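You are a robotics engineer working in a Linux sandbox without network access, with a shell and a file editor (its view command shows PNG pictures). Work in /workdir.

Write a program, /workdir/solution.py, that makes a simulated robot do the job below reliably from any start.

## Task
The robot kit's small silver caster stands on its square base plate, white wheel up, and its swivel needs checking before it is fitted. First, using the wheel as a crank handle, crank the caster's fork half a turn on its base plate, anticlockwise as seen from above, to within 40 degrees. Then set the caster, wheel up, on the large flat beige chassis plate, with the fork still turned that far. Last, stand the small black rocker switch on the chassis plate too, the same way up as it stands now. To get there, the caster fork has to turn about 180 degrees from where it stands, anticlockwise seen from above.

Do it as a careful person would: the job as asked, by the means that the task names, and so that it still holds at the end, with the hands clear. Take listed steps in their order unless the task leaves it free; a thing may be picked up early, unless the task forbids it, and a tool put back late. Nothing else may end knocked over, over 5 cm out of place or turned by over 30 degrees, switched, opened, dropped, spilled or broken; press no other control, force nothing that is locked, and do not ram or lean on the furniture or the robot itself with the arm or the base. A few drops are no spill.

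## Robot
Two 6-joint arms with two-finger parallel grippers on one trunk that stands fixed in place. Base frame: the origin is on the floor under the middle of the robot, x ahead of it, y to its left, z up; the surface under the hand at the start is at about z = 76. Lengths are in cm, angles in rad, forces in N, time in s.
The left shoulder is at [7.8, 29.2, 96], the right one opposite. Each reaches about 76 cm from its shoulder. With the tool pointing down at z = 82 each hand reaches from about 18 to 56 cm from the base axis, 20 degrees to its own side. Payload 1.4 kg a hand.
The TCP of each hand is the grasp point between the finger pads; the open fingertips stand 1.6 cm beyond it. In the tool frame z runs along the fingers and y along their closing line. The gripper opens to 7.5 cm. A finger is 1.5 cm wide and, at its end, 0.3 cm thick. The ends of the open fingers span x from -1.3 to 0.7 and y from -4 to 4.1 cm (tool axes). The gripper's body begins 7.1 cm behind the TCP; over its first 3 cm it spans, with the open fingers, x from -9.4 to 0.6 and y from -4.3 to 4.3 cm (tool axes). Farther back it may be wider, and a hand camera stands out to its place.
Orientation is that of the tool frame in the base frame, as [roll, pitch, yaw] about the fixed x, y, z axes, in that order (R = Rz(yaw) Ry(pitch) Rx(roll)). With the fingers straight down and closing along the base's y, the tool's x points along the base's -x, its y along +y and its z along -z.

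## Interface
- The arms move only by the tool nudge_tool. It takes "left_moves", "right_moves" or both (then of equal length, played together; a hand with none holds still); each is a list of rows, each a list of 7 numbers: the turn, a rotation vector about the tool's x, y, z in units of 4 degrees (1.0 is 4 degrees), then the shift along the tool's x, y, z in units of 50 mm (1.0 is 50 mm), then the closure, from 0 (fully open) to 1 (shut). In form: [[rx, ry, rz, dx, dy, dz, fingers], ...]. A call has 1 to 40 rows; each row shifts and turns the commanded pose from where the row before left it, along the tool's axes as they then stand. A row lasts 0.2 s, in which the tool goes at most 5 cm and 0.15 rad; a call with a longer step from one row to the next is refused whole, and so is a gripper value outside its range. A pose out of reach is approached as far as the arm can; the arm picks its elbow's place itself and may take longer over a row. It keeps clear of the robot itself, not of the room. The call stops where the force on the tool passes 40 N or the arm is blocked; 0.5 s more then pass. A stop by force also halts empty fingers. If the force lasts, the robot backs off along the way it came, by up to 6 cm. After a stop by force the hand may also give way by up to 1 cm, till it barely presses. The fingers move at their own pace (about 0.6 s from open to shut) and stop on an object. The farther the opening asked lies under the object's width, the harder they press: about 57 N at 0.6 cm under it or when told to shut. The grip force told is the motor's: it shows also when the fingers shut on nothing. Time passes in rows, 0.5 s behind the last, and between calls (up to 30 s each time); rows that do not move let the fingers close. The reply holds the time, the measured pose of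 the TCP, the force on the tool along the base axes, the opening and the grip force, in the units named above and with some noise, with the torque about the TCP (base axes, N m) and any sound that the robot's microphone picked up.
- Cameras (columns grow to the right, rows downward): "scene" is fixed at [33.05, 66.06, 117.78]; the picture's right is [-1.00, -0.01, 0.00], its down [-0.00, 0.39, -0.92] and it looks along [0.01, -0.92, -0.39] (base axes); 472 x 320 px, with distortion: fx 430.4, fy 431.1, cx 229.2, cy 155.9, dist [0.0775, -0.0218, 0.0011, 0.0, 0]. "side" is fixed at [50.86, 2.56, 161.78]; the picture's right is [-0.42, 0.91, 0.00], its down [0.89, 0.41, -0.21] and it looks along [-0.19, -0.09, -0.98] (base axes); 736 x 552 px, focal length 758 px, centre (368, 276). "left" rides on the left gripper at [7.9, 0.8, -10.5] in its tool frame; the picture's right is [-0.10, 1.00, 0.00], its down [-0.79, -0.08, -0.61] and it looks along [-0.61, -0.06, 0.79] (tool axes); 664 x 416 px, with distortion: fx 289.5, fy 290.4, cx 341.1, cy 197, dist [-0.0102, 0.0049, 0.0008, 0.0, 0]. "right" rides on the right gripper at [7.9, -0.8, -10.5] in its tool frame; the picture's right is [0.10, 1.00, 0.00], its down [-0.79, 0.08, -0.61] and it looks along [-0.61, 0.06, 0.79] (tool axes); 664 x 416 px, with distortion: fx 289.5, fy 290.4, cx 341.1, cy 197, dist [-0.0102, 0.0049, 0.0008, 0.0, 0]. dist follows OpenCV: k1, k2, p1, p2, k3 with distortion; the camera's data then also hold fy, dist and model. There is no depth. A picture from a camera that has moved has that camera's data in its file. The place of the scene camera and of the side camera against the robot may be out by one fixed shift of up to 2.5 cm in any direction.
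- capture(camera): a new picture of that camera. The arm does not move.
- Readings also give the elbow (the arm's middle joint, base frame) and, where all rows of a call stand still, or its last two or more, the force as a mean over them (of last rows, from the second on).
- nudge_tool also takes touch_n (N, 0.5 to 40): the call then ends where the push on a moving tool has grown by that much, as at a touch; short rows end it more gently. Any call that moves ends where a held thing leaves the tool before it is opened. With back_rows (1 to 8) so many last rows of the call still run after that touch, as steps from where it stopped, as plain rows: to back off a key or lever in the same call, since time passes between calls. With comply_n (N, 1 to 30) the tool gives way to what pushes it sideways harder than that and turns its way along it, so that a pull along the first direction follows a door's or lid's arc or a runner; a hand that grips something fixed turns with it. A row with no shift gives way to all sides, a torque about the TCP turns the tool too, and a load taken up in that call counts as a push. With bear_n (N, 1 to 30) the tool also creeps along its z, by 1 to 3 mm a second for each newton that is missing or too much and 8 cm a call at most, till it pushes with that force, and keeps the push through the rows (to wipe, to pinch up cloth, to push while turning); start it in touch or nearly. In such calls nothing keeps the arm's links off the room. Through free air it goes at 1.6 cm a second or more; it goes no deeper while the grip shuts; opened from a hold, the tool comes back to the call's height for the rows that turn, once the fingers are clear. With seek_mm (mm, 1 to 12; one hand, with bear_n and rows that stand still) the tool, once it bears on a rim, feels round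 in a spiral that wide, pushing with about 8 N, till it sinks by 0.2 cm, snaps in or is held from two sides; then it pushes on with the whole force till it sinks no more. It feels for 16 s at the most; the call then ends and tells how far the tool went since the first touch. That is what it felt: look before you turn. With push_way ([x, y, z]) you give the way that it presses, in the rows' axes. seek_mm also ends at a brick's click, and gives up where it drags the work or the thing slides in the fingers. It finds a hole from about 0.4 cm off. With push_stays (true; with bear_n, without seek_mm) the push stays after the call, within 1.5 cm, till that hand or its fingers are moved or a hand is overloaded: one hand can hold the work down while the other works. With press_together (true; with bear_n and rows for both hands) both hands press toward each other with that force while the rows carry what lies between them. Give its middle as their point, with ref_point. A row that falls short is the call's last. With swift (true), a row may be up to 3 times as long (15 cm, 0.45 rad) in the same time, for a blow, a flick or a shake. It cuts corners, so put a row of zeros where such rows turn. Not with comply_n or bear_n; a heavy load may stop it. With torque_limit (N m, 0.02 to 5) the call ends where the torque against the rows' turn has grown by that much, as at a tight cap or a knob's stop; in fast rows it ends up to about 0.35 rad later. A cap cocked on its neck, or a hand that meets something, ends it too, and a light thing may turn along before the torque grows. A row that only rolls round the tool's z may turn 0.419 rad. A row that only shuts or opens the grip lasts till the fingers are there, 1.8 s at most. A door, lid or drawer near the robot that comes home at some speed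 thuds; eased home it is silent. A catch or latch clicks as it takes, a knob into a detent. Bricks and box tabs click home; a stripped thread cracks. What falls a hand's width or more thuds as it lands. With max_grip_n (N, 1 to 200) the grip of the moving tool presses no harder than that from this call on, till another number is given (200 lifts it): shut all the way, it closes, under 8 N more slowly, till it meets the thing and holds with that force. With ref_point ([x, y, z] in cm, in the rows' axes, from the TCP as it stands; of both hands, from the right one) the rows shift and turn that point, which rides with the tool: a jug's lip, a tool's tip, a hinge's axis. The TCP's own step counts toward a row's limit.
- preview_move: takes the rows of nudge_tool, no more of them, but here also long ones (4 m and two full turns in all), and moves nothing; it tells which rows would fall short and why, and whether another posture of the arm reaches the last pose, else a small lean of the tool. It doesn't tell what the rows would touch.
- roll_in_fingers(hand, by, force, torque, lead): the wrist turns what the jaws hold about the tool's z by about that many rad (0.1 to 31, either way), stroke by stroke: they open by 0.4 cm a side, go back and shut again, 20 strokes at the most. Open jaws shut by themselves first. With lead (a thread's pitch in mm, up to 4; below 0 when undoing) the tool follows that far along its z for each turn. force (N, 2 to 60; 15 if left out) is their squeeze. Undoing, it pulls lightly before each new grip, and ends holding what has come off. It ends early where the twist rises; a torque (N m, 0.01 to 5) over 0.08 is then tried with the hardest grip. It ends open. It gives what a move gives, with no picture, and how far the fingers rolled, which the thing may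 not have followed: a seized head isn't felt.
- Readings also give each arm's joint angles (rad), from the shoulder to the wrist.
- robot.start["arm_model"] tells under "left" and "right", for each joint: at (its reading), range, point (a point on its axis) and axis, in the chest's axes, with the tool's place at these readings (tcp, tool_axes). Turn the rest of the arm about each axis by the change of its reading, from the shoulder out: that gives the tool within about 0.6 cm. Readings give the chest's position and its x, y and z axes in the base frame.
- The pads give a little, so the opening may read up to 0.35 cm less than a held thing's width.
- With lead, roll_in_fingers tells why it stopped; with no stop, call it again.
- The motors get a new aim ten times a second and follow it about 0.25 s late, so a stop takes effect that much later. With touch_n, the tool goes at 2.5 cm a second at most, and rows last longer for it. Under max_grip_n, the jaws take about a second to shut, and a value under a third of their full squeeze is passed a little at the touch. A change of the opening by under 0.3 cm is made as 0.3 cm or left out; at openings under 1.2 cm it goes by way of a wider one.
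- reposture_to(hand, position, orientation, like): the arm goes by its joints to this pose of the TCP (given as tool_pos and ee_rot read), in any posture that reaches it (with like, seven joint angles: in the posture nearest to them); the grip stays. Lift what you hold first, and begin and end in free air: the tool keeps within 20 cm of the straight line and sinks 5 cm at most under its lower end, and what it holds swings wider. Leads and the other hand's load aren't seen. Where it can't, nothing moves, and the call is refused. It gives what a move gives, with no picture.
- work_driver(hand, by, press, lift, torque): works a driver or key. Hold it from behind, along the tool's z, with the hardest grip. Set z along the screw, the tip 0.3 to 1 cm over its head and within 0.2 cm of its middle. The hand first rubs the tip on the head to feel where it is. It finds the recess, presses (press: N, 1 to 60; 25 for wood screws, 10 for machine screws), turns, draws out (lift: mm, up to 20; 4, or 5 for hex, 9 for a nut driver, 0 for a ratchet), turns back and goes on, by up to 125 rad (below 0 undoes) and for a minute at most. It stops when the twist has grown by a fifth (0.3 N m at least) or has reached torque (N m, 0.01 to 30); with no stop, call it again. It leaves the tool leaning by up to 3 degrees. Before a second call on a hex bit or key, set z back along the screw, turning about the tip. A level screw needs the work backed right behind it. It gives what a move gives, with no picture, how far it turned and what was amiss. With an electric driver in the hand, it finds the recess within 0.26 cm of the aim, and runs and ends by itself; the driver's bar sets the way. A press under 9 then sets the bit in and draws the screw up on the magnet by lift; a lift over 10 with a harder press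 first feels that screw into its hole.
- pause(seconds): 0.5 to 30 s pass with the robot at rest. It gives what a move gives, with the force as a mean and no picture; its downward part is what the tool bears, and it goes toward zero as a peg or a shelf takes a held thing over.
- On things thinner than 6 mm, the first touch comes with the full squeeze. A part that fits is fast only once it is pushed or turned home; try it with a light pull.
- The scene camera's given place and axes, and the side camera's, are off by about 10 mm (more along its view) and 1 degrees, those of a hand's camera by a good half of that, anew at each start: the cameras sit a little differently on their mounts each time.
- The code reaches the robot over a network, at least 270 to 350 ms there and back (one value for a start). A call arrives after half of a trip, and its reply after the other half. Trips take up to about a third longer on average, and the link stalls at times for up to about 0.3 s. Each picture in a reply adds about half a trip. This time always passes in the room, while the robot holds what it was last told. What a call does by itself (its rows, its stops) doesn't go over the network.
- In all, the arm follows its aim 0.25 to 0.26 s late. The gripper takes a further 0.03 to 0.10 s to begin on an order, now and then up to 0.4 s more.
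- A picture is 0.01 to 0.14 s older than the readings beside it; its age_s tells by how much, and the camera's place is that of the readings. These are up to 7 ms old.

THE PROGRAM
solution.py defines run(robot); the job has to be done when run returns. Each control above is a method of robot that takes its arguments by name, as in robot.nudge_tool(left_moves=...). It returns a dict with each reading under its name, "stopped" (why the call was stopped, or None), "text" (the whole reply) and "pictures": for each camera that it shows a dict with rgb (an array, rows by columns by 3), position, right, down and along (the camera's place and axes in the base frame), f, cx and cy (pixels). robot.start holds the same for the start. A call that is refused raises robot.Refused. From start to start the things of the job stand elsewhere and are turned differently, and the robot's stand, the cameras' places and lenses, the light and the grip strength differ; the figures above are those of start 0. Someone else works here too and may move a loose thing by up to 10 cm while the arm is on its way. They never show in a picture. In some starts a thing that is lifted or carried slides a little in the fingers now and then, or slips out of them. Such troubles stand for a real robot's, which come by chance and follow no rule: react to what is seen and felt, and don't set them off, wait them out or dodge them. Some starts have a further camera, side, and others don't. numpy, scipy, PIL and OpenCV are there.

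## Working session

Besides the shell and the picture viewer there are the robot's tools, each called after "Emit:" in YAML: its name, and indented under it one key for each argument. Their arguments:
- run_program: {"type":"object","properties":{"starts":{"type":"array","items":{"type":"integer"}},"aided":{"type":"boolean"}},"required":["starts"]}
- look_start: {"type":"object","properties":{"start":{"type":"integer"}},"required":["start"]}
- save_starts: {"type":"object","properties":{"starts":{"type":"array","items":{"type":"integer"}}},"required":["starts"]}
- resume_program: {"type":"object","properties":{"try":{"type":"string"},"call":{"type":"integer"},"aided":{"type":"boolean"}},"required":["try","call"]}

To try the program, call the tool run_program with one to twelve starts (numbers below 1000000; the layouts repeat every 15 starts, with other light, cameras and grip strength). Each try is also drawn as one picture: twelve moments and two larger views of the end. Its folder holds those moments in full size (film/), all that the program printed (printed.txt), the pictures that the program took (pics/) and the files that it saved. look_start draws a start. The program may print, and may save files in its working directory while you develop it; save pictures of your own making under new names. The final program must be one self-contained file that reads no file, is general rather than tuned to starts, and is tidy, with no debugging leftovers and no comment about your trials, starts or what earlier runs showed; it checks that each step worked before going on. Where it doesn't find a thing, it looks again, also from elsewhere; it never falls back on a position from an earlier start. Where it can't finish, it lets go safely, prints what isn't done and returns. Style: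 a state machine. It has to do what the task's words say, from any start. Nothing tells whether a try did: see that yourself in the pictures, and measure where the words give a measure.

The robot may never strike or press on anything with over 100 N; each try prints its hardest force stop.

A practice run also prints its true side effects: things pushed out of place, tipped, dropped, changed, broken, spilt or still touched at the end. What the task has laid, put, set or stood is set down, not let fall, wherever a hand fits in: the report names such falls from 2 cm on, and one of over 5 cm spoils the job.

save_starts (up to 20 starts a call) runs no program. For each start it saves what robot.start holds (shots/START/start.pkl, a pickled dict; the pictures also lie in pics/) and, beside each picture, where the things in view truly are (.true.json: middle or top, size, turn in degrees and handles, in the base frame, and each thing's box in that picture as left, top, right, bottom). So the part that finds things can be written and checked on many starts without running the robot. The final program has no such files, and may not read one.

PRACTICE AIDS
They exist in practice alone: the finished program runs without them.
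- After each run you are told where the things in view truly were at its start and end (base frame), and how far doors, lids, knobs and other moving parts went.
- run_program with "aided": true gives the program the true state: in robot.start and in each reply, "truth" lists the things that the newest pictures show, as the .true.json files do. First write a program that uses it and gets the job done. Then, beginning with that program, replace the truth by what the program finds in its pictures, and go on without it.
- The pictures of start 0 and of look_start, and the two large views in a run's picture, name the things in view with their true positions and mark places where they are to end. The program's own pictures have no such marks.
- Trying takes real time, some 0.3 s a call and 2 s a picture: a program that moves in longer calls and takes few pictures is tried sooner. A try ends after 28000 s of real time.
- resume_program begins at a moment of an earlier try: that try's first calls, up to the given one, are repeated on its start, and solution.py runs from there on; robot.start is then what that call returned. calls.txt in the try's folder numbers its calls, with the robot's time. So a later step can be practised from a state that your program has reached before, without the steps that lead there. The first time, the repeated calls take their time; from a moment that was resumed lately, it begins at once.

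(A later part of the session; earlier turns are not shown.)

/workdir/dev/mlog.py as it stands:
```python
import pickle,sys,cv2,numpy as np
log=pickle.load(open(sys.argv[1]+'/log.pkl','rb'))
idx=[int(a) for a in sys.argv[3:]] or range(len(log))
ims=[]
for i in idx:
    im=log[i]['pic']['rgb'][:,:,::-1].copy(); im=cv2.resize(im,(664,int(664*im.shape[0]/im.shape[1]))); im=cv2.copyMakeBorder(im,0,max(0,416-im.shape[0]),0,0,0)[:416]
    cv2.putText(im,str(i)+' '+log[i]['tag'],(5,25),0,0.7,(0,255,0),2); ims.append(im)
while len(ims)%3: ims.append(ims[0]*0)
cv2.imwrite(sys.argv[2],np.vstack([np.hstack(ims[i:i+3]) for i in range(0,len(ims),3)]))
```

Emit:
run_program:
  starts: [21,22,23,24,25,26,27,28]
  aided: true

```text
start 21: the program ran to its end; ended at 156 s after 103 calls; force stops 0; side effects: none; picture: runs/006_start21/film.png
truly, at the start (base frame, cm): caster fork middle [46.6, 11.2, 76.7], turned to -0.0 degrees (shut 0.0, open 360.0); caster middle [46.6, 11.1, 76.1], turned 35.0 degrees; chassis plate middle [47.3, -11.9, 76.1], turned 83.0 degrees; rocker switch middle [47.1, 5.7, 76.7], turned -70.0 degrees; caster wheel middle [46.1, 12.5, 78.0], turned to 0.0 degrees (shut 0.0, open 360.0); rocker middle [47.1, 5.7, 77.5], turned to 11.0 degrees (shut 11.0, open -11.0); sprung contact middle [65.0, 16.2, 78.9], slid to 0.0 (shut 0.0, open 0.3); test key middle [65.6, 10.6, 78.3], slid to -0.0 (shut 0.0, open 0.3); cell tester middle [67.5, 13.2, 77.6], turned -90.0 degrees; ribbon end middle [67.7, 27.2, 76.3], turned to -0.0 degrees (shut 0.0, open 75.0); ribbon end middle [67.8, 28.7, 76.3], turned to -0.0 degrees (shut 0.0, open 75.0); ribbon span middle [70.6, 27.8, 76.4], turned to -0.8 degrees (shut 0.0, open 75.0);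 cross screwdriver middle [70.0, 4.5, 77.5], turned -4.0 degrees; ribbon span middle [70.6, 29.1, 76.4], turned to -0.7 degrees (shut 0.0, open 75.0); wire offcut middle [63.8, -8.2, 77.5], turned -104.0 degrees; 9 volt battery middle [65.7, 42.3, 76.8], turned -90.0 degrees
truly, at the end (base frame, cm): caster fork middle [46.6, 11.2, 76.7], turned to -0.0 degrees (shut 0.0, open 360.0); caster middle [46.6, 11.1, 76.1], turned 35.0 degrees; chassis plate middle [47.7, -12.5, 76.1], turned 83.0 degrees; rocker switch middle [47.1, 5.7, 76.7], turned -70.0 degrees; pliers middle [46.8, -51.8, 76.8], turned -20.0 degrees; sponge middle [41.0, -66.0, 77.6]; caster wheel middle [46.1, 12.5, 78.0], turned to 0.0 degrees (shut 0.0, open 360.0); kitchen scale tare button middle [50.4, -70.5, 77.9], slid to -0.0 (shut 0.0, open 0.2); solder reel middle [67.2, -37.6, 77.3], turned -90.0 degrees; kitchen scale middle [59.0, -65.0, 76.9], turned -90.0 degrees; soldering tile middle [66.5, -26.5, 76.3], turned -88.0 degrees; ribbon end middle [67.8, 28.7, 76.3], turned to -0.0 degrees (shut 0.0, open 75.0); rocker middle [47.1, 5.7, 77.5], turned to 11.0 degrees (shut 11.0, open -11.0); ribbon end middle [67.7, 27.2, 76.3], turned to -0.0 degrees (shut 0.0, open 75.0); sprung contact middle [65.0, 16.2, 78.9], slid to 0.0 (shut 0.0, open 0.3); ribbon span middle [70.6, 29.1, 76.4], turned to -0.7 degrees (shut 0.0, open 75.0)
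truly, parts that move: caster fork turns from 0 (shut) to 360 (open) degrees: -0 at the start, -0 to -0 on the way, -0 at the end; caster wheel turns from 0 (shut) to 360 (open) degrees: 0 at the start, 0 to 0 on the way, 0 at the end; rocker turns from 11 (shut) to -11 (open) degrees: 11 at the start, 11 to 11 on the way, 11 at the end; sprung contact slides from 0 (shut) to 3 (open) mm: 0 at the start, 0 to 0 on the way, 0 at the end; test key slides from 0 (shut) to 3 (open) mm: -0 at the start, -0 to -0 on the way, -0 at the end; ribbon end turns from 0 (shut) to 75 (open) degrees: -0 at the start, -0 to -0 on the way, -0 at the end; ribbon end turns from 0 (shut) to 75 (open) degrees: -0 at the start, -0 to -0 on the way, -0 at the end; ribbon span turns from 0 (shut) to 75 (open) degrees: -0.8 at the start, -0.8 to -0.8 on the way, -0.8 at the end

start 22: the program ran to its end; ended at 101 s after 64 calls; force stops 0; side effects: none; picture: runs/006_start22/film.png
truly, at the start (base frame, cm): caster fork middle [60.4, 20.9, 76.7], turned to -0.0 degrees (shut 0.0, open 360.0); caster middle [60.5, 20.8, 76.1], turned 44.0 degrees; chassis plate middle [48.8, -21.4, 76.1], turned -122.0 degrees; rocker switch middle [41.9, 12.7, 76.7], turned 50.0 degrees; rocker middle [41.9, 12.7, 77.5], turned to 11.0 degrees (shut 11.0, open -11.0); caster wheel middle [59.8, 22.1, 78.0], turned to 0.0 degrees (shut 0.0, open 360.0); battery clip middle [69.0, 31.2, 76.3], turned -95.0 degrees; wire offcut middle [68.8, -8.2, 77.5], turned -104.0 degrees; battery lead middle [68.6, 34.8, 76.2]; sprung contact middle [70.0, 16.2, 78.9], slid to 0.0 (shut 0.0, open 0.3); steel parts dish middle [70.0, -8.5, 78.1], turned -90.0 degrees; ribbon end middle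 [72.7, 27.2, 76.3], turned to -0.0 degrees (shut 0.0, open 75.0); ribbon end middle [72.8, 28.7, 76.3], turned to -0.0 degrees (shut 0.0, open 75.0); barrel plug middle [71.4, 37.5, 76.4], turned -89.0 degrees; test key middle [70.6, 10.6, 78.3], slid to -0.0 (shut 0.0, open 0.3); 9 volt battery middle [70.7, 42.3, 76.8], turned -90.0 degrees
truly, at the end (base frame, cm): caster fork middle [60.4, 20.9, 76.7], turned to -0.0 degrees (shut 0.0, open 360.0); caster middle [60.5, 20.8, 76.1], turned 44.0 degrees; chassis plate middle [48.7, -21.4, 76.1], turned -122.0 degrees; rocker switch middle [41.9, 12.7, 76.7], turned 50.0 degrees; pliers middle [51.8, -51.7, 76.8], turned -20.0 degrees; rocker middle [41.9, 12.7, 77.5], turned to 11.0 degrees (shut 11.0, open -11.0); sponge middle [46.0, -66.0, 77.6]; caster wheel middle [59.8, 22.1, 78.0], turned to 0.0 degrees (shut 0.0, open 360.0); battery lead middle [68.6, 34.8, 76.2]; kitchen scale tare button middle [55.4, -70.5, 77.9], slid to -0.0 (shut 0.0, open 0.2); battery clip middle [69.0, 31.2, 76.3], turned -95.0 degrees; 9 volt battery middle [70.7, 42.3, 76.8], turned -90.0 degrees; solder reel middle [72.2, -37.6, 77.3], turned -90.0 degrees; barrel plug middle [71.4, 37.5, 76.4], turned -89.0 degrees; kitchen scale middle [64.0, -65.0, 76.9], turned -90.0 degrees
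truly, parts that move: caster fork turns from 0 (shut) to 360 (open) degrees: -0 at the start, -0 to -0 on the way, -0 at the end; rocker turns from 11 (shut) to -11 (open) degrees: 11 at the start, 11 to 11 on the way, 11 at the end; caster wheel turns from 0 (shut) to 360 (open) degrees: 0 at the start, 0 to 0 on the way, 0 at the end; sprung contact slides from 0 (shut) to 3 (open) mm: 0 at the start, 0 to 0 on the way, 0 at the end; ribbon end turns from 0 (shut) to 75 (open) degrees: -0 at the start, -0 to -0 on the way, -0 at the end; ribbon end turns from 0 (shut) to 75 (open) degrees: -0 at the start, -0 to -0 on the way, -0 at the end; test key slides from 0 (shut) to 3 (open) mm: -0 at the start, -0 to -0 on the way, -0 at the end; ribbon end turns from 0 (shut) to 75 (open) degrees: -0 at the start, -0 to -0 on the way, -0 at the end

start 23: the program ran to its end; ended at 155 s after 104 calls; force stops 0; side effects: none; picture: runs/006_start23/film.png
truly, at the start (base frame, cm): caster fork middle [38.1, 10.3, 76.7], turned to -0.0 degrees (shut 0.0, open 360.0); caster middle [38.2, 10.2, 76.1], turned 39.0 degrees; chassis plate middle [41.9, -13.6, 76.1], turned -120.0 degrees; rocker switch middle [51.6, 1.2, 76.7], turned 110.0 degrees; caster wheel middle [37.6, 11.6, 78.0], turned to 0.0 degrees (shut 0.0, open 360.0); rocker middle [51.6, 1.2, 77.5], turned to 11.0 degrees (shut 11.0, open -11.0); sprung contact middle [65.0, 16.2, 78.9], slid to 0.0 (shut 0.0, open 0.3); test key middle [65.6, 10.6, 78.3], slid to -0.0 (shut 0.0, open 0.3); cell tester middle [67.5, 13.2, 77.6], turned -90.0 degrees; battery clip middle [64.0, 31.2, 76.3], turned -95.0 degrees; battery lead middle [63.6, 34.8, 76.2]; ribbon end middle [67.7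, 27.2, 76.3], turned to -0.0 degrees (shut 0.0, open 75.0); ribbon end middle [67.8, 28.7, 76.3], turned to -0.0 degrees (shut 0.0, open 75.0); cross screwdriver middle [70.0, 4.5, 77.5], turned -4.0 degrees; wire offcut middle [63.8, -8.2, 77.5], turned -104.0 degrees; ribbon span middle [70.6, 27.8, 76.4], turned to -0.8 degrees (shut 0.0, open 75.0)
truly, at the end (base frame, cm): caster fork middle [38.1, 10.3, 76.7], turned to -0.0 degrees (shut 0.0, open 360.0); caster middle [38.2, 10.2, 76.1], turned 39.0 degrees; chassis plate middle [42.4, -14.2, 76.1], turned -120.0 degrees; rocker switch middle [51.6, 1.2, 76.7], turned 110.0 degrees; pliers middle [46.8, -51.8, 76.8], turned -20.0 degrees; sponge middle [41.0, -66.0, 77.6]; caster wheel middle [37.6, 11.6, 78.0], turned to 0.0 degrees (shut 0.0, open 360.0); kitchen scale tare button middle [50.4, -70.5, 77.9], slid to -0.0 (shut 0.0, open 0.2); solder reel middle [67.2, -37.6, 77.3], turned -90.0 degrees; kitchen scale middle [59.0, -65.0, 76.9], turned -90.0 degrees; soldering tile middle [66.5, -26.5, 76.3], turned -88.0 degrees; sprung contact middle [65.0, 16.2, 78.9], slid to 0.0 (shut 0.0, open 0.3)
truly, parts that move: caster fork turns from 0 (shut) to 360 (open) degrees: -0 at the start, -0 to -0 on the way, -0 at the end; caster wheel turns from 0 (shut) to 360 (open) degrees: 0 at the start, 0 to 0 on the way, 0 at the end; rocker turns from 11 (shut) to -11 (open) degrees: 11 at the start, 11 to 11 on the way, 11 at the end; sprung contact slides from 0 (shut) to 3 (open) mm: 0 at the start, 0 to 0 on the way, 0 at the end; test key slides from 0 (shut) to 3 (open) mm: -0 at the start, -0 to -0 on the way, -0 at the end; ribbon end turns from 0 (shut) to 75 (open) degrees: -0 at the start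, -0 to -0 on the way, -0 at the end; ribbon end turns from 0 (shut) to 75 (open) degrees: -0 at the start, -0 to -0 on the way, -0 at the end; ribbon span turns from 0 (shut) to 75 (open) degrees: -0.8 at the start, -0.8 to -0.8 on the way, -0.8 at the end

start 24: the program ran to its end; ended at 113 s after 72 calls; force stops 0; side effects: none; picture: runs/006_start24/film.png
truly, at the start (base frame, cm): caster fork middle [50.2, 7.2, 76.7], turned to -0.0 degrees (shut 0.0, open 360.0); caster middle [50.1, 7.3, 76.1], turned -96.0 degrees; chassis plate middle [53.0, -12.7, 76.1], turned -90.0 degrees; rocker switch middle [43.8, -4.9, 76.7], turned 144.0 degrees; rocker middle [43.8, -4.9, 77.5], turned to 11.0 degrees (shut 11.0, open -11.0); caster wheel middle [51.5, 6.7, 78.0], turned to 0.0 degrees (shut 0.0, open 360.0); steel parts dish middle [70.0, -8.5, 78.1], turned -90.0 degrees; soldering tile middle [71.5, -26.5, 76.3], turned -88.0 degrees; red lead middle [69.7, 55.8, 77.1]; pliers middle [51.8, -51.8, 76.8], turned -20.0 degrees; AA battery middle [70.3, 50.5, 76.7], turned 0.0 degrees; AA battery middle [70.3, 49.1, 76.7], turned 0.0 degrees; AA battery middle [70.3, 47.6, 76.7], turned 0.0 degrees; battery holder middle [70.3, 56.3, 76.7], turned -90.0 degrees; AA battery middle [70.3, 46.2, 76.7], turned 0.0 degrees; 9 volt battery middle [70.7, 42.3, 76.8], turned -90.0 degrees
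truly, at the end (base frame, cm): caster fork middle [50.2, 7.2, 76.7], turned to -0.0 degrees (shut 0.0, open 360.0); caster middle [50.1, 7.3, 76.1], turned -96.0 degrees; chassis plate middle [53.0, -12.8, 76.1], turned -90.0 degrees; rocker switch middle [43.8, -4.9, 76.7], turned 144.0 degrees; pliers middle [51.8, -51.8, 76.8], turned -20.0 degrees; sponge middle [46.0, -66.0, 77.6]; kitchen scale tare button middle [55.4, -70.5, 77.9], slid to -0.0 (shut 0.0, open 0.2); rocker middle [43.8, -4.9, 77.5], turned to 11.0 degrees (shut 11.0, open -11.0); battery lead middle [68.6, 34.8, 76.2]; battery clip middle [69.0, 31.2, 76.3], turned -95.0 degrees; caster wheel middle [51.5, 6.7, 78.0], turned to 0.0 degrees (shut 0.0, open 360.0); kitchen scale middle [64.0, -65.0, 76.9], turned -90.0 degrees; solder reel middle [72.2, -37.6, 77.3], turned -90.0 degrees
truly, parts that move: caster fork turns from 0 (shut) to 360 (open) degrees: -0 at the start, -0 to -0 on the way, -0 at the end; rocker turns from 11 (shut) to -11 (open) degrees: 11 at the start, 11 to 11 on the way, 11 at the end; caster wheel turns from 0 (shut) to 360 (open) degrees: 0 at the start, 0 to 0 on the way, 0 at the end; kitchen scale tare button slides from 0 (shut) to 2 (open) mm: -0 at the start, -0 to -0 on the way, -0 at the end; sprung contact slides from 0 (shut) to 3 (open) mm: 0 at the start, 0 to 0 on the way, 0 at the end; test key slides from 0 (shut) to 3 (open) mm: -0 at the start, -0 to -0 on the way, -0 at the end; ribbon end turns from 0 (shut) to 75 (open) degrees: -0 at the start, -0 to -0 on the way, -0 at the end; ribbon end turns from 0 (shut) to 75 (open) degrees: -0 at the start, -0 to -0 on the way, -0 at the end

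start 25: the program ran to its end; ended at 137 s after 94 calls; force stops 0; side effects: none; picture: runs/006_start25/film.png
truly, at the start (base frame, cm): caster fork middle [45.9, 21.7, 76.7], turned to -0.0 degrees (shut 0.0, open 360.0); caster middle [45.8, 21.8, 76.1], turned -121.0 degrees; chassis plate middle [42.1, -14.6, 76.1], turned 108.0 degrees; rocker switch middle [40.0, 6.9, 76.7], turned 32.0 degrees; caster wheel middle [46.8, 20.7, 78.0], turned to 0.0 degrees (shut 0.0, open 360.0); rocker middle [40.0, 6.9, 77.5], turned to 11.0 degrees (shut 11.0, open -11.0); battery clip middle [64.0, 31.2, 76.3], turned -95.0 degrees; battery lead middle [63.6, 34.8, 76.2]; sprung contact middle [65.0, 16.2, 78.9], slid to 0.0 (shut 0.0, open 0.3); ribbon end middle [67.7, 27.2, 76.3], turned to -0.0 degrees (shut 0.0, open 75.0); ribbon end middle [67.8, 28.7, 76.3], turned to -0.0 degrees (shut 0.0, open 75.0); barrel plug middle [66.4, 37.5, 76.4], turned -89.0 degrees; 9 volt battery middle [65.7, 42.3, 76.8], turned -90.0 degrees; servo plug middle [68.8, 35.8, 76.1], turned -80.0 degrees; test key middle [65.6, 10.6, 78.3], slid to -0.0 (shut 0.0, open 0.3); ribbon span middle [70.6, 27.8, 76.4], turned to -0.8 degrees (shut 0.0, open 75.0)
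truly, at the end (base frame, cm): caster fork middle [52.6, 20.1, 76.7], turned to -13.7 degrees (shut 0.0, open 360.0); caster middle [52.5, 20.3, 76.1], turned -143.0 degrees; chassis plate middle [42.0, -14.6, 76.1], turned 108.0 degrees; rocker switch middle [40.0, 6.9, 76.7], turned 32.0 degrees; pliers middle [46.8, -51.8, 76.8], turned -20.0 degrees; sponge middle [41.0, -66.0, 77.6]; caster wheel middle [52.7, 18.8, 78.0], turned to 4.8 degrees (shut 0.0, open 360.0); rocker middle [40.0, 6.9, 77.5], turned to 11.0 degrees (shut 11.0, open -11.0); solder reel middle [67.2, -37.6, 77.3], turned -90.0 degrees; kitchen scale tare button middle [50.4, -70.5, 77.9], slid to -0.0 (shut 0.0, open 0.2); kitchen scale middle [59.0, -65.0, 76.9], turned -90.0 degrees; soldering tile middle [66.5, -26.5, 76.3], turned -88.0 degrees; ribbon end middle [67.7, 27.2, 76.3], turned to -0.0 degrees (shut 0.0, open 75.0); sprung contact middle [65.0, 16.2, 78.9], slid to 0.0 (shut 0.0, open 0.3)
truly, parts that move: caster fork turns from 0 (shut) to 360 (open) degrees: -0 at the start, -13.7 to -0 on the way, -13.7 at the end; caster wheel turns from 0 (shut) to 360 (open) degrees: 0 at the start, 0 to 4.8 on the way, 4.8 at the end; rocker turns from 11 (shut) to -11 (open) degrees: 11 at the start, 11 to 11 on the way, 11 at the end; sprung contact slides from 0 (shut) to 3 (open) mm: 0 at the start, 0 to 0 on the way, 0 at the end; ribbon end turns from 0 (shut) to 75 (open) degrees: -0 at the start, -0 to -0 on the way, -0 at the end; ribbon end turns from 0 (shut) to 75 (open) degrees: -0 at the start, -0 to -0 on the way, -0 at the end; test key slides from 0 (shut) to 3 (open) mm: -0 at the start, -0 to -0 on the way, -0 at the end; ribbon span turns from 0 (shut) to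 75 (open) degrees: -0.8 at the start, -0.8 to -0.8 on the way, -0.8 at the end

start 26: the program ran to its end; ended at 135 s after 86 calls; force stops 0; side effects: none; picture: runs/006_start26/film.png
truly, at the start (base frame, cm): caster fork middle [37.0, 11.8, 76.7], turned to -0.0 degrees (shut 0.0, open 360.0); caster middle [37.1, 11.9, 76.1], turned 168.0 degrees; chassis plate middle [45.4, -20.3, 76.1], turned 178.0 degrees; rocker switch middle [35.9, -5.2, 76.7], turned 65.0 degrees; caster wheel middle [36.4, 10.6, 78.0], turned to 0.0 degrees (shut 0.0, open 360.0); rocker middle [35.9, -5.2, 77.5], turned to 11.0 degrees (shut 11.0, open -11.0); sprung contact middle [65.0, 11.2, 78.9], slid to 0.0 (shut 0.0, open 0.3); test key middle [65.6, 5.6, 78.3], slid to -0.0 (shut 0.0, open 0.3); steel parts dish middle [65.0, -13.5, 78.1], turned -90.0 degrees; battery clip middle [64.0, 26.2, 76.3], turned -95.0 degrees; cell tester middle [67.5, 8.2, 77.6], turned -90.0 degrees; battery lead middle [63.6, 29.8, 76.2]; ribbon end middle [67.7, 22.2, 76.3], turned to -0.0 degrees (shut 0.0, open 75.0); ribbon end middle [67.8, 23.7, 76.3], turned to -0.0 degrees (shut 0.0, open 75.0); soldering tile middle [66.5, -31.5, 76.3], turned -88.0 degrees; cross screwdriver middle [70.0, -0.5, 77.5], turned -4.0 degrees
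truly, at the end (base frame, cm): caster fork middle [36.5, 6.0, 76.7], turned to -3.8 degrees (shut 0.0, open 360.0); caster middle [36.6, 6.1, 76.1], turned 148.0 degrees; chassis plate middle [45.3, -20.4, 76.1], turned 178.0 degrees; rocker switch middle [35.9, -5.2, 76.7], turned 65.0 degrees; pliers middle [46.8, -56.8, 76.8], turned -20.0 degrees; sponge middle [41.0, -71.0, 77.6]; AA battery middle [65.3, 42.6, 76.7], turned 0.0 degrees; AA battery middle [65.3, 41.2, 76.7], turned 0.0 degrees; AA battery middle [65.3, 44.1, 76.7], turned 0.0 degrees; AA battery middle [65.3, 45.5, 76.7], turned 0.0 degrees; 9 volt battery middle [65.7, 37.3, 76.8], turned -90.0 degrees; battery lead middle [63.6, 29.8, 76.2]; red lead middle [64.7, 50.8, 77.1]; solder reel middle [67.2, -42.6, 77.3], turned -90.0 degrees; battery holder middle [65.3, 51.3, 76.7], turned -90.0 degrees; caster wheel middle [35.4, 5.2, 78.0], turned to 1.5 degrees (shut 0.0, open 360.0)
truly, parts that move: caster fork turns from 0 (shut) to 360 (open) degrees: -0 at the start, -3.8 to -0 on the way, -3.8 at the end; caster wheel turns from 0 (shut) to 360 (open) degrees: 0 at the start, 0 to 1.5 on the way, 1.5 at the end; rocker turns from 11 (shut) to -11 (open) degrees: 11 at the start, 11 to 11 on the way, 11 at the end; sprung contact slides from 0 (shut) to 3 (open) mm: 0 at the start, 0 to 0 on the way, 0 at the end; test key slides from 0 (shut) to 3 (open) mm: -0 at the start, -0 to -0 on the way, -0 at the end; ribbon end turns from 0 (shut) to 75 (open) degrees: -0 at the start, -0 to -0 on the way, -0 at the end; ribbon end turns from 0 (shut) to 75 (open) degrees: -0 at the start, -0 to -0 on the way, -0 at the end; ribbon end turns from 0 (shut) to 75 (open) degrees: -0 at the start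, -0 to -0 on the way, -0 at the end

start 27: the program ran to its end; ended at 98 s after 60 calls; force stops 0; side effects: none; picture: runs/006_start27/film.png
truly, at the start (base frame, cm): caster fork middle [65.9, 5.7, 76.7], turned to -0.0 degrees (shut 0.0, open 360.0); caster middle [66.0, 5.7, 76.1], turned 88.0 degrees; chassis plate middle [57.4, -8.5, 76.1], turned -86.0 degrees; rocker switch middle [44.0, -3.2, 76.7], turned -89.0 degrees; rocker middle [44.0, -3.2, 77.5], turned to 11.0 degrees (shut 11.0, open -11.0); caster wheel middle [64.6, 6.2, 78.0], turned to 0.0 degrees (shut 0.0, open 360.0); wire offcut middle [73.8, -8.2, 77.5], turned -104.0 degrees
truly, at the end (base frame, cm): caster fork middle [65.9, 5.7, 76.7], turned to -0.0 degrees (shut 0.0, open 360.0); caster middle [66.0, 5.7, 76.1], turned 88.0 degrees; chassis plate middle [57.4, -8.4, 76.1], turned -86.0 degrees; rocker switch middle [44.0, -3.2, 76.7], turned -89.0 degrees; pliers middle [56.8, -51.7, 76.8], turned -20.0 degrees; sponge middle [51.0, -66.0, 77.6]; rocker middle [44.0, -3.2, 77.5], turned to 11.0 degrees (shut 11.0, open -11.0)
truly, parts that move: caster fork turns from 0 (shut) to 360 (open) degrees: -0 at the start, -0 to -0 on the way, -0 at the end; rocker turns from 11 (shut) to -11 (open) degrees: 11 at the start, 11 to 11 on the way, 11 at the end; caster wheel turns from 0 (shut) to 360 (open) degrees: 0 at the start, 0 to 0 on the way, 0 at the end; test key slides from 0 (shut) to 3 (open) mm: -0 at the start, -0 to -0 on the way, -0 at the end; sprung contact slides from 0 (shut) to 3 (open) mm: 0 at the start, 0 to 0 on the way, 0 at the end; speed dial turns from -120 (shut) to 120 (open) degrees: -120 at the start, -120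 to -120 on the way, -120 at the end; servo dial turns from -120 (shut) to 120 (open) degrees: -120 at the start, -120 to -120 on the way, -120 at the end; run key slides from 0 (shut) to 3 (open) mm: -0 at the start, -0 to -0 on the way, -0 at the end

start 28: the program ran to its end; ended at 145 s after 94 calls; force stops 0; side effects: none; picture: runs/006_start28/film.png
truly, at the start (base frame, cm): caster fork middle [53.1, 16.7, 76.7], turned to -0.0 degrees (shut 0.0, open 360.0); caster middle [53.0, 16.8, 76.1], turned -120.0 degrees; chassis plate middle [50.4, -11.4, 76.1], turned -72.0 degrees; rocker switch middle [42.0, 9.4, 76.7], turned 7.0 degrees; rocker middle [42.0, 9.4, 77.5], turned to 11.0 degrees (shut 11.0, open -11.0); caster wheel middle [54.0, 15.7, 78.0], turned to 0.0 degrees (shut 0.0, open 360.0); sprung contact middle [70.0, 11.2, 78.9], slid to 0.0 (shut 0.0, open 0.3); battery clip middle [69.0, 26.2, 76.3], turned -95.0 degrees; battery lead middle [68.6, 29.8, 76.2]; test key middle [70.6, 5.6, 78.3], slid to -0.0 (shut 0.0, open 0.3); ribbon end middle [72.7, 22.2, 76.3], turned to -0.0 degrees (shut 0.0, open 75.0); ribbon end middle [72.8, 23.7, 76.3], turned to -0.0 degrees (shut 0.0, open 75.0); cell tester middle [72.5, 8.2, 77.6], turned -90.0 degrees; barrel plug middle [71.4, 32.5, 76.4], turned -89.0 degrees
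truly, at the end (base frame, cm): caster fork middle [53.1, 16.7, 76.7], turned to -0.0 degrees (shut 0.0, open 360.0); caster middle [53.0, 16.8, 76.1], turned -120.0 degrees; chassis plate middle [50.8, -11.8, 76.1], turned -72.0 degrees; rocker switch middle [42.0, 9.4, 76.7], turned 7.0 degrees; pliers middle [51.8, -56.8, 76.8], turned -20.0 degrees; rocker middle [42.0, 9.4, 77.5], turned to 11.0 degrees (shut 11.0, open -11.0); caster wheel middle [54.0, 15.7, 78.0], turned to 0.0 degrees (shut 0.0, open 360.0); sponge middle [46.0, -71.0, 77.6]; AA battery middle [70.3, 41.2, 76.7], turned 0.0 degrees; battery lead middle [68.6, 29.8, 76.2]; AA battery middle [70.3, 44.1, 76.7], turned 0.0 degrees; AA battery middle [70.3, 45.5, 76.7], turned 0.0 degrees; 9 volt battery middle [70.7, 37.3, 76.8], turned -90.0 degrees; red lead middle [69.7, 50.8, 77.1]; solder reel middle [72.2, -42.6, 77.3], turned -90.0 degrees; battery clip middle [69.0, 26.2, 76.3], turned -95.0 degrees
truly, parts that move: caster fork turns from 0 (shut) to 360 (open) degrees: -0 at the start, -0 to -0 on the way, -0 at the end; rocker turns from 11 (shut) to -11 (open) degrees: 11 at the start, 11 to 11 on the way, 11 at the end; caster wheel turns from 0 (shut) to 360 (open) degrees: 0 at the start, 0 to 0 on the way, 0 at the end; sprung contact slides from 0 (shut) to 3 (open) mm: 0 at the start, 0 to 0 on the way, 0 at the end; test key slides from 0 (shut) to 3 (open) mm: -0 at the start, -0 to -0 on the way, -0 at the end; ribbon end turns from 0 (shut) to 75 (open) degrees: -0 at the start, -0 to -0 on the way, -0 at the end; ribbon end turns from 0 (shut) to 75 (open) degrees: -0 at the start, -0 to -0 on the way, -0 at the end; ribbon span turns from 0 (shut) to 75 (open) degrees: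 -0.8 at the start, -0.8 to -0.8 on the way, -0.8 at the end
```

```bash
cd /workdir; grep -h STOP runs/006_*/printed.txt; for s in 21 22 27; do sed 's/q \[[^]]*\]//' runs/006_start$s/out.txt | cut -c1-220; done; grep -h touch runs/006_*/out.txt
```

```text
caster wheel left lean 0.0 post [46.08 -0.76]  errs [-0.21 -0.61 -0.64] [-0.03 -0.49  0.25] [ 0.18 -0.07  0.14] [0.02 0.01 0.04]
caster wheel left lean 0.0 post [46.62  0.58]  errs [-0.16 -0.48 -0.54] [ 0.01 -0.33  0.01] [ 0.03 -0.23  0.04] [ 0.09 -0.07  0.16] [ 0.03 -0.02  0.13]
rocker switch left lean 5.0 post [48.59 -0.54]  errs [-0.02 -0.9  -0.72] [ 0.35 -0.37  0.26] [-0.28  0.11  0.  ] [-0.15  0.02  0.13]
rocker switch left lean 0.0 post [49.28  0.87]  errs [-0.12 -0.66 -0.82] [ 0.05 -0.46  0.19] [ 0.1  -0.18  0.29] [-0.02  0.08  0.05]
chassis plate left lean 35.0 post [49.96 -0.68]  errs [-0.16 -0.91 -0.99] [ 0.11 -0.49  0.47] [-0.07  0.14  0.  ]
  touch plate left lean 35.0 [ 48.35 -13.2   77.27] [ 47.26 -13.02  74.38] 5.9
caster wheel right lean 35.0 post [48.44 -0.48]  errs [-0.22  0.29 -0.83] [ 0.04  0.03 -0.05]
rocker switch right lean 20.0 post [49.68 -0.47]  errs [-0.14  0.25 -0.71] [-0.04  0.15 -0.18] [-0.03  0.15  0.04] [0.01 0.14 0.18] [-0.01  0.04  0.12]
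rocker switch right lean 40.0 post [49.87  1.31]  errs [-0.21  0.31 -0.72] [-0.16  0.15 -0.07] [0.03 0.14 0.23] [0.04 0.13 0.23] [0.05 0.08 0.08]
chassis plate right lean 0.0 post [46.9   0.93]  errs [-0.07  0.08 -0.48] [ 0.02  0.12 -0.19] [0.05 0.11 0.15] [0.06 0.11 0.15] [0.02 0.11 0.18]
  touch plate right lean 0.0 [ 48.03 -12.43  77.92] [ 47.86 -12.08  76.25] 6.27
caster wheel left lean 25.0 post [49.16 -0.76]  errs [ 0.03 -0.78 -0.08] [ 0.08 -0.26  0.04] [-0.12  0.04 -0.24] [-0.19  0.06 -0.16] [0.24 0.   0.77]
caster wheel left lean 25.0 post [48.92  0.71]  errs [-0.08 -0.53 -0.5 ] [ 0.02 -0.07 -0.17] [ 0.   -0.1  -0.06]
rocker switch left lean 0.0 post [40.14  1.23]  errs [-0.45 -0.55 -0.17] [ 0.04 -0.11  0.09]
rocker switch left lean 0.0 post [38.22 -1.68]  errs [-0.24 -0.34 -0.48] [-0.08 -0.17 -0.09] [0.   0.01 0.07]
rocker switch right lean 25.0 post [48.4  -0.02]  errs [-0.46 -0.18 -1.11] [0.19 0.43 0.7 ] [-0.12 -0.07 -0.08]
chassis plate right lean 0.0 post [45.78 -0.78]  errs [-0.13  0.03 -0.58] [-0.11  0.03 -0.1 ]
  touch plate right lean 0.0 [ 49.01 -21.38  77.88] [ 48.7  -21.38  75.94] 7.61
rocker switch left lean 10.0 post [49.45 -0.96]  errs [-0.11 -0.53 -0.74] [ 0.15 -0.47  0.33] [-0.27 -0.01 -0.08] [-0.12  0.07 -0.03]
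rocker switch left lean 10.0 post [49.47  0.76]  errs [-0.05 -0.42 -0.67] [ 0.18 -0.47  0.24] [-0.15  0.01  0.1 ]
rocker switch right lean 0.0 post [48.89 -0.6 ]  errs [-0.38 -0.19 -0.82] [0.25 0.15 0.63] [0.1  0.08 0.16] [-0.11 -0.08 -0.29] [-0.12 -0.12 -0.16]
rocker switch right lean 0.0 post [46.94  1.16]  errs [-0.3  -0.17 -1.02] [0.1  0.13 0.07]
chassis plate right lean 25.0 post [48.96 -0.36]  errs [-0.07 -0.23 -0.5 ] [ 0.01 -0.13 -0.02]
  touch plate right lean 25.0 [58.11 -8.29 77.84] [57.34 -8.68 75.2 ] 6.16
  touch plate left lean 35.0 [ 48.35 -13.2   77.27] [ 47.26 -13.02  74.38] 5.9
  touch plate right lean 0.0 [ 48.03 -12.43  77.92] [ 47.86 -12.08  76.25] 6.27
  touch plate right lean 0.0 [ 49.01 -21.38  77.88] [ 48.7  -21.38  75.94] 7.61
  touch plate left lean 25.0 [ 42.55 -14.45  78.38] [ 41.77 -14.38  75.34] 6.42
  touch plate right lean 0.0 [ 42.48 -14.09  77.85] [ 42.14 -13.54  76.82] 5.23
  touch plate right lean 10.0 [ 53.21 -12.68  77.79] [ 52.87 -12.35  75.68] 7.12
  touch plate left lean 29.999999999999996 [ 42.91 -15.72  78.43] [ 42.08 -15.62  75.62] 5.97
  touch plate right lean 0.0 [ 42.02 -14.46  77.8 ] [ 41.78 -14.77  76.1 ] 8.53
  touch plate right lean 0.0 [ 45.45 -20.26  77.85] [ 45.15 -19.48  75.96] 7.82
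  touch plate right lean 25.0 [58.11 -8.29 77.84] [57.34 -8.68 75.2 ] 6.16
  touch plate left lean 40.0 [ 51.24 -12.3   78.65] [ 50.23 -12.28  75.96] 5.01
  touch plate right lean 0.0 [ 51.17 -11.68  77.93] [ 50.83 -10.93  75.98] 7.5
```

```bash
cd /workdir; python3 dev/mlog.py runs/006_start27 v/a.png 0 1 2 3 4 5 6 7 8
```

```text
(no output)
```

View /workdir/v/a.png

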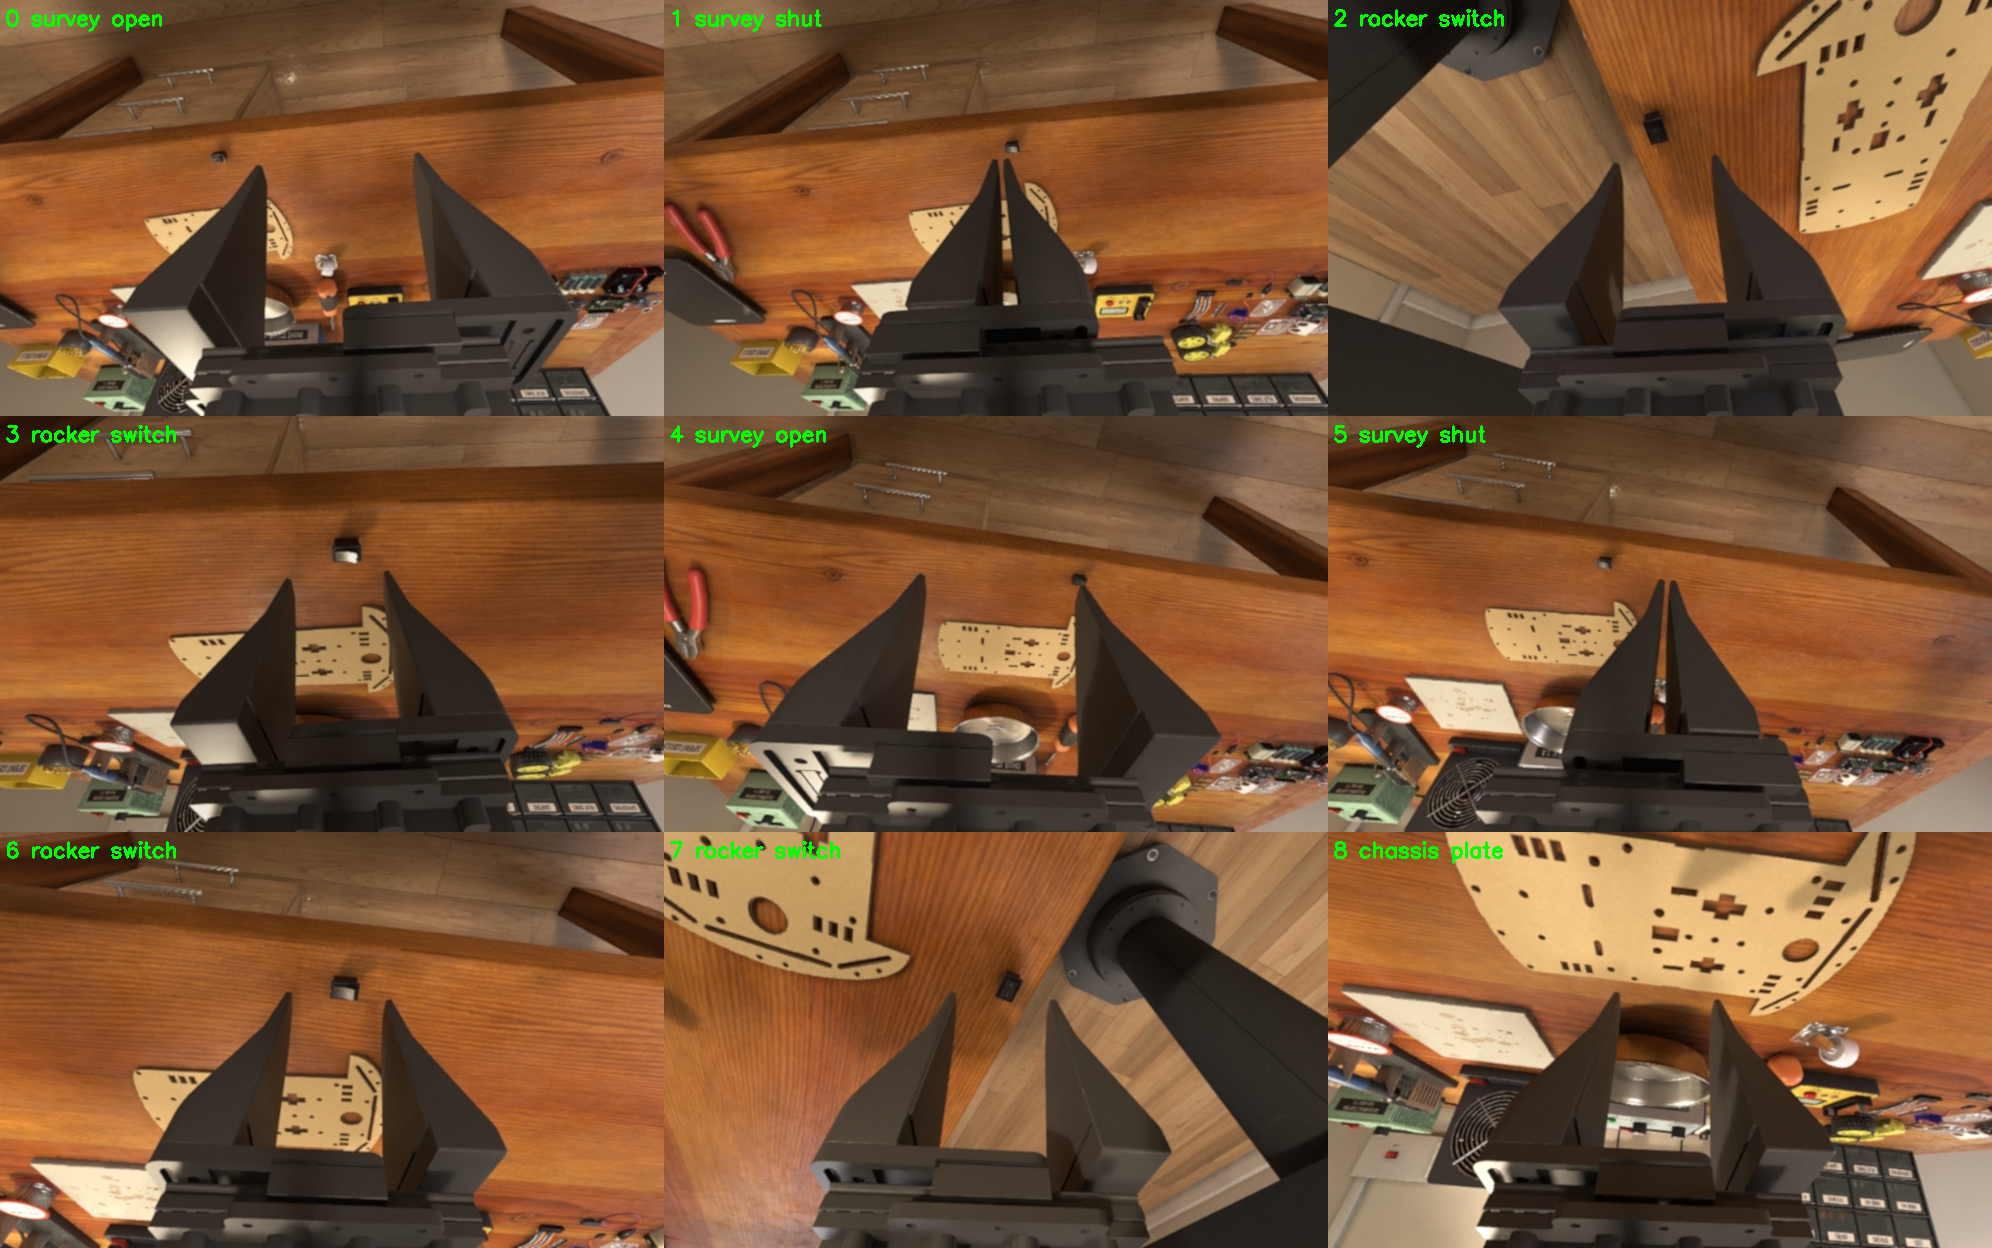

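```bash
cd /workdir; cat > dev/cal.py <<'E'
import pickle,json,glob,cv2,numpy as np,sys
from scipy.spatial.transform import Rotation as Rot
from scipy.optimize import least_squares
from scipy.ndimage import map_coordinates,gaussian_filter
np.set_printoptions(precision=2,suppress=True,linewidth=200)
def proj(p,P):
    d=P-p['position']; z=d@p['along']; x=d@p['right']/z; y=d@p['down']/z
    if 'dist' in p:
        k1,k2,p1,p2,k3=p['dist']; r2=x*x+y*y; k=1+k1*r2+k2*r2*r2
        x,y=x*k+2*p1*x*y+p2*(r2+2*x*x),y*k+p1*(r2+2*y*y)+2*p2*x*y
    return np.stack([p['cx']+p['f']*x,p['cy']+p.get('fy',p['f'])*y],-1)
def moved(p,x):
    q=dict(p); R=Rot.from_rotvec(x[3:6]).as_matrix(); q['position']=p['position']+x[:3]
    for k in('right','down','along'): q[k]=R@p[k]
    return q
# template: tile from start 2 side camera
d=pickle.load(open('/workdir/shots/2/start.pkl','rb')); p=d['pictures']['side']
t=[t for t in json.load(open('/workdir/shots/2/pics/000_side.true.json'))['things'] if t['name']=='chassis plate'][0]
S=20; u,v=np.meshgrid(np.arange(-12,12,1/S),np.arange(-9,9,1/S))
def world(t,u,v,z=76.3):
    a=np.radians(t['yaw']); return np.stack([t['centre'][0]+u*np.cos(a)-v*np.sin(a),t['centre'][1]+u*np.sin(a)+v*np.cos(a),u*0+z],-1)
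q=proj(p,world(t,u*1.004+.3,v-.34)).astype(np.float32); im=cv2.remap(p['rgb'],q[...,0],q[...,1],cv2.INTER_CUBIC).astype(float)
TM=np.clip((im[...,1]-105)/50,0,1)
if __name__=='__main__':
    cv2.imwrite('/workdir/v/b.png',cv2.resize((TM*255).astype(np.uint8),None,fx=2,fy=2))
def fitcam(l):
    p=l['pic']; t=l['truth']['chassis plate']; g=p['rgb'].astype(float)
    sel=gaussian_filter(TM,10)>.04
    P=world(t,u,v)[::3,::3][sel[::3,::3]]; x=np.zeros(6)
    dark=(g.max(2)<90)&(g[...,0]<1.5*g[...,2]+10); dark=cv2.dilate(cv2.morphologyEx(dark.astype(np.uint8),cv2.MORPH_OPEN,np.ones((5,5),np.uint8)),np.ones((9,9),np.uint8))>0
    for sig in(.8,.4,.2,.08):
        T=gaussian_filter(TM,sig*S)[::3,::3][sel[::3,::3]]
        pq=proj(moved(p,x),P); dep=(P-p['position'])@p['along']
        ok=(pq[:,0]>8)&(pq[:,0]<656)&(pq[:,1]>8)&(pq[:,1]<300)&(dep>3)
        ok[ok]=~dark[pq[ok,1].astype(int),pq[ok,0].astype(int)]
        if ok.mean()<.6: return None
        G=gaussian_filter(np.log(g[...,1]+10),sig*290/np.median(dep[ok])*.8)
        def res(x):
            q=proj(moved(p,x),P[ok]); s=map_coordinates(G,[q[:,1],q[:,0]],order=1,mode='nearest')
            A=np.c_[T[ok],np.ones(ok.sum()),P[ok,:2]-P[ok,:2].mean(0)]; c=np.linalg.lstsq(A,s,rcond=None)[0]
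            return np.r_[(s-A@c)/max(c[0],.1),x[:3]*.1,x[3:]*1.]
        r=least_squares(res,x,x_scale=[1,1,1,.05,.05,.05],loss='soft_l1',f_scale=.2,diff_step=None,max_nfev=20); x=r.x
    return x,np.sqrt(np.mean(r.fun**2)),ok.mean()
if __name__=='__main__':
  for run in sys.argv[1:]:
    for i,l in enumerate(pickle.load(open(run+'/log.pkl','rb'))):
        f=fitcam(l)
        if f and f[1]<.25:
            x=f[0]; p=l['pic']; tcp=np.array(l['read'][l['cam']+'_tool_pos']); R=Rot.from_euler('xyz',l['read'][l['cam']+'_ee_rot']).as_matrix()
            at=x[:3]+Rot.from_rotvec(x[3:]).apply(tcp-p['position'])-(tcp-p['position'])
            print(run[-2:],i,l['cam'],l['tag'][:12].ljust(12),'tcp',tcp,'rot(world)',np.degrees(x[3:]),'shift@tcp world',at,'tool',R.T@at,'rms %.2f vis %.2f'%f[1:])
E
python3 dev/cal.py runs/006_start2{1,3,4,5,8}
```

```text
21 0 left survey open  tcp [36.07 12.05 94.1 ] rot(world) [-2.66 -3.07 -1.6 ] shift@tcp world [-1.14 -1.06  0.85] tool [ 1.13 -1.07 -0.85] rms 0.17 vis 0.92
21 6 left chassis plat tcp [ 47.37 -12.04  82.  ] rot(world) [-2.56 -3.84 -1.7 ] shift@tcp world [-0.77  0.44  0.63] tool [ 0.03 -0.73 -0.8 ] rms 0.18 vis 0.70
21 8 right survey open  tcp [ 35.94 -11.95  94.25] rot(world) [ 1.54 -1.26  0.13] shift@tcp world [0.24 0.16 0.18] tool [-0.24  0.16 -0.18] rms 0.18 vis 0.86
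21 9 right survey shut  tcp [35.8   2.34 94.31] rot(world) [ 1.75 -0.58  0.19] shift@tcp world [0.06 0.17 0.11] tool [-0.06  0.17 -0.11] rms 0.18 vis 1.00
23 0 left survey open  tcp [36.05 12.1  94.24] rot(world) [ 0.57 -0.9  -1.36] shift@tcp world [-0.51 -0.1   0.11] tool [ 0.51 -0.1  -0.11] rms 0.13 vis 0.99
23 1 left survey shut  tcp [36.11 -1.96 94.47] rot(world) [ 0.81 -1.14 -1.37] shift@tcp world [-0.36 -0.18 -0.17] tool [ 0.36 -0.18  0.17] rms 0.14 vis 0.99
23 2 left caster wheel tcp [37.68 11.55 82.63] rot(world) [ 0.96  0.74 -1.49] shift@tcp world [0.04 0.57 0.04] tool [ 0.42 -0.4  -0.05] rms 0.09 vis 0.63
23 4 left rocker switc tcp [51.73  1.21 80.96] rot(world) [ 0.87 -0.28 -1.38] shift@tcp world [-0.22  0.81 -0.24] tool [ 0.87 -0.01 -0.07] rms 0.16 vis 0.77
23 6 left chassis plat tcp [ 41.77 -13.44  81.63] rot(world) [ 1.36 -1.06 -1.35] shift@tcp world [-0.32  0.37 -0.68] tool [0.72 0.11 0.41] rms 0.16 vis 0.93
23 7 left touch        tcp [ 42.55 -14.45  78.38] rot(world) [ 1.38 -1.2  -1.25] shift@tcp world [-0.37  0.31 -0.58] tool [0.7  0.04 0.28] rms 0.22 vis 0.92
23 8 right survey open  tcp [ 35.95 -12.27  94.17] rot(world) [-0.57  0.71 -3.8 ] shift@tcp world [-0.35  0.01  0.01] tool [ 0.35  0.01 -0.01] rms 0.14 vis 0.99
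23 9 right survey shut  tcp [35.89  2.29 94.23] rot(world) [-0.98  0.77 -3.73] shift@tcp world [-0.34 -0.16  0.01] tool [ 0.34 -0.16 -0.02] rms 0.15 vis 1.00
23 13 right chassis plat tcp [ 42.32 -14.25  81.99] rot(world) [-0.51  0.89 -3.8 ] shift@tcp world [ 0.11  0.03 -0.01] tool [-0.07  0.09  0.01] rms 0.19 vis 0.93
24 0 left survey open  tcp [35.91 12.03 93.94] rot(world) [-1.12 -1.94 -0.3 ] shift@tcp world [-0.43 -0.34  0.75] tool [ 0.44 -0.34 -0.75] rms 0.15 vis 0.70
24 1 left survey shut  tcp [36.04 -2.15 94.27] rot(world) [-1.41 -2.1  -0.41] shift@tcp world [-0.49 -0.68  0.1 ] tool [ 0.5  -0.68 -0.1 ] rms 0.21 vis 0.60
24 2 left caster wheel tcp [51.49  6.69 82.65] rot(world) [-0.62 -2.12 -0.27] shift@tcp world [-0.43  0.17  0.75] tool [ 0.23 -0.1  -0.85] rms 0.16 vis 0.82
24 3 left rocker switc tcp [43.81 -5.05 80.92] rot(world) [-1.37 -2.17 -0.24] shift@tcp world [ 0.04 -0.2   0.52] tool [-0.29  0.12 -0.46] rms 0.17 vis 0.86
24 5 right survey open  tcp [ 35.93 -12.08  94.18] rot(world) [ 0.45 -1.96  1.97] shift@tcp world [ 0.19 -0.21 -0.33] tool [-0.19 -0.21  0.33] rms 0.17 vis 0.81
24 6 right survey shut  tcp [35.87  2.37 94.13] rot(world) [ 0.57 -1.52  2.06] shift@tcp world [ 0.09 -0.13 -0.35] tool [-0.08 -0.13  0.34] rms 0.17 vis 0.99
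24 10 right chassis plat tcp [ 52.99 -12.84  81.99] rot(world) [-0.05 -1.61  2.03] shift@tcp world [ 0.25 -0.51 -0.09] tool [-0.31 -0.46  0.14] rms 0.19 vis 0.93
25 0 left survey open  tcp [35.83 11.98 93.91] rot(world) [ 1.54 -0.22  0.14] shift@tcp world [ 0.26  0.21 -0.2 ] tool [-0.26  0.21  0.2 ] rms 0.16 vis 0.96
25 1 left survey shut  tcp [35.94 -2.08 94.36] rot(world) [ 1.68 -0.7   0.19] shift@tcp world [ 0.25  0.11 -0.45] tool [-0.25  0.12  0.44] rms 0.16 vis 1.00
25 8 right survey open  tcp [ 35.91 -11.76  94.17] rot(world) [-2.61  1.23 -2.6 ] shift@tcp world [-0.78 -0.74  0.24] tool [ 0.78 -0.73 -0.25] rms 0.21 vis 0.96
25 9 right survey shut  tcp [35.8   2.8  94.18] rot(world) [-3.04  0.89 -2.54] shift@tcp world [-0.58 -0.89  0.07] tool [ 0.59 -0.89 -0.09] rms 0.18 vis 1.00
28 0 left survey open  tcp [35.84 11.94 94.1 ] rot(world) [0.41 1.34 4.5 ] shift@tcp world [0.21 0.45 0.53] tool [-0.21  0.45 -0.54] rms 0.14 vis 0.87
28 2 left caster wheel tcp [53.92 15.63 82.56] rot(world) [-0.28  2.15  4.35] shift@tcp world [-0.08  0.59  0.33] tool [ 0.38  0.4  -0.4 ] rms 0.17 vis 0.99
28 6 left chassis plat tcp [ 50.44 -11.49  81.92] rot(world) [0.73 3.79 3.42] shift@tcp world [ 0.07  1.14 -0.4 ] tool [ 1.05  0.45 -0.37] rms 0.24 vis 0.72
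28 8 right survey open  tcp [ 35.85 -11.99  94.18] rot(world) [-1.14 -0.74 -1.85] shift@tcp world [ 0.26 -0.65 -0.98] tool [-0.26 -0.66  0.97] rms 0.14 vis 0.91
28 9 right survey shut  tcp [35.89  2.21 94.29] rot(world) [-1.12 -1.01 -1.88] shift@tcp world [ 0.28 -0.57 -1.08] tool [-0.27 -0.58  1.07] rms 0.15 vis 0.99
28 12 right chassis plat tcp [ 50.83 -11.83  81.86] rot(world) [-1.01 -1.22 -1.49] shift@tcp world [-0.06 -0.66 -1.13] tool [-0.6  -0.28  1.12] rms 0.24 vis 0.65
```

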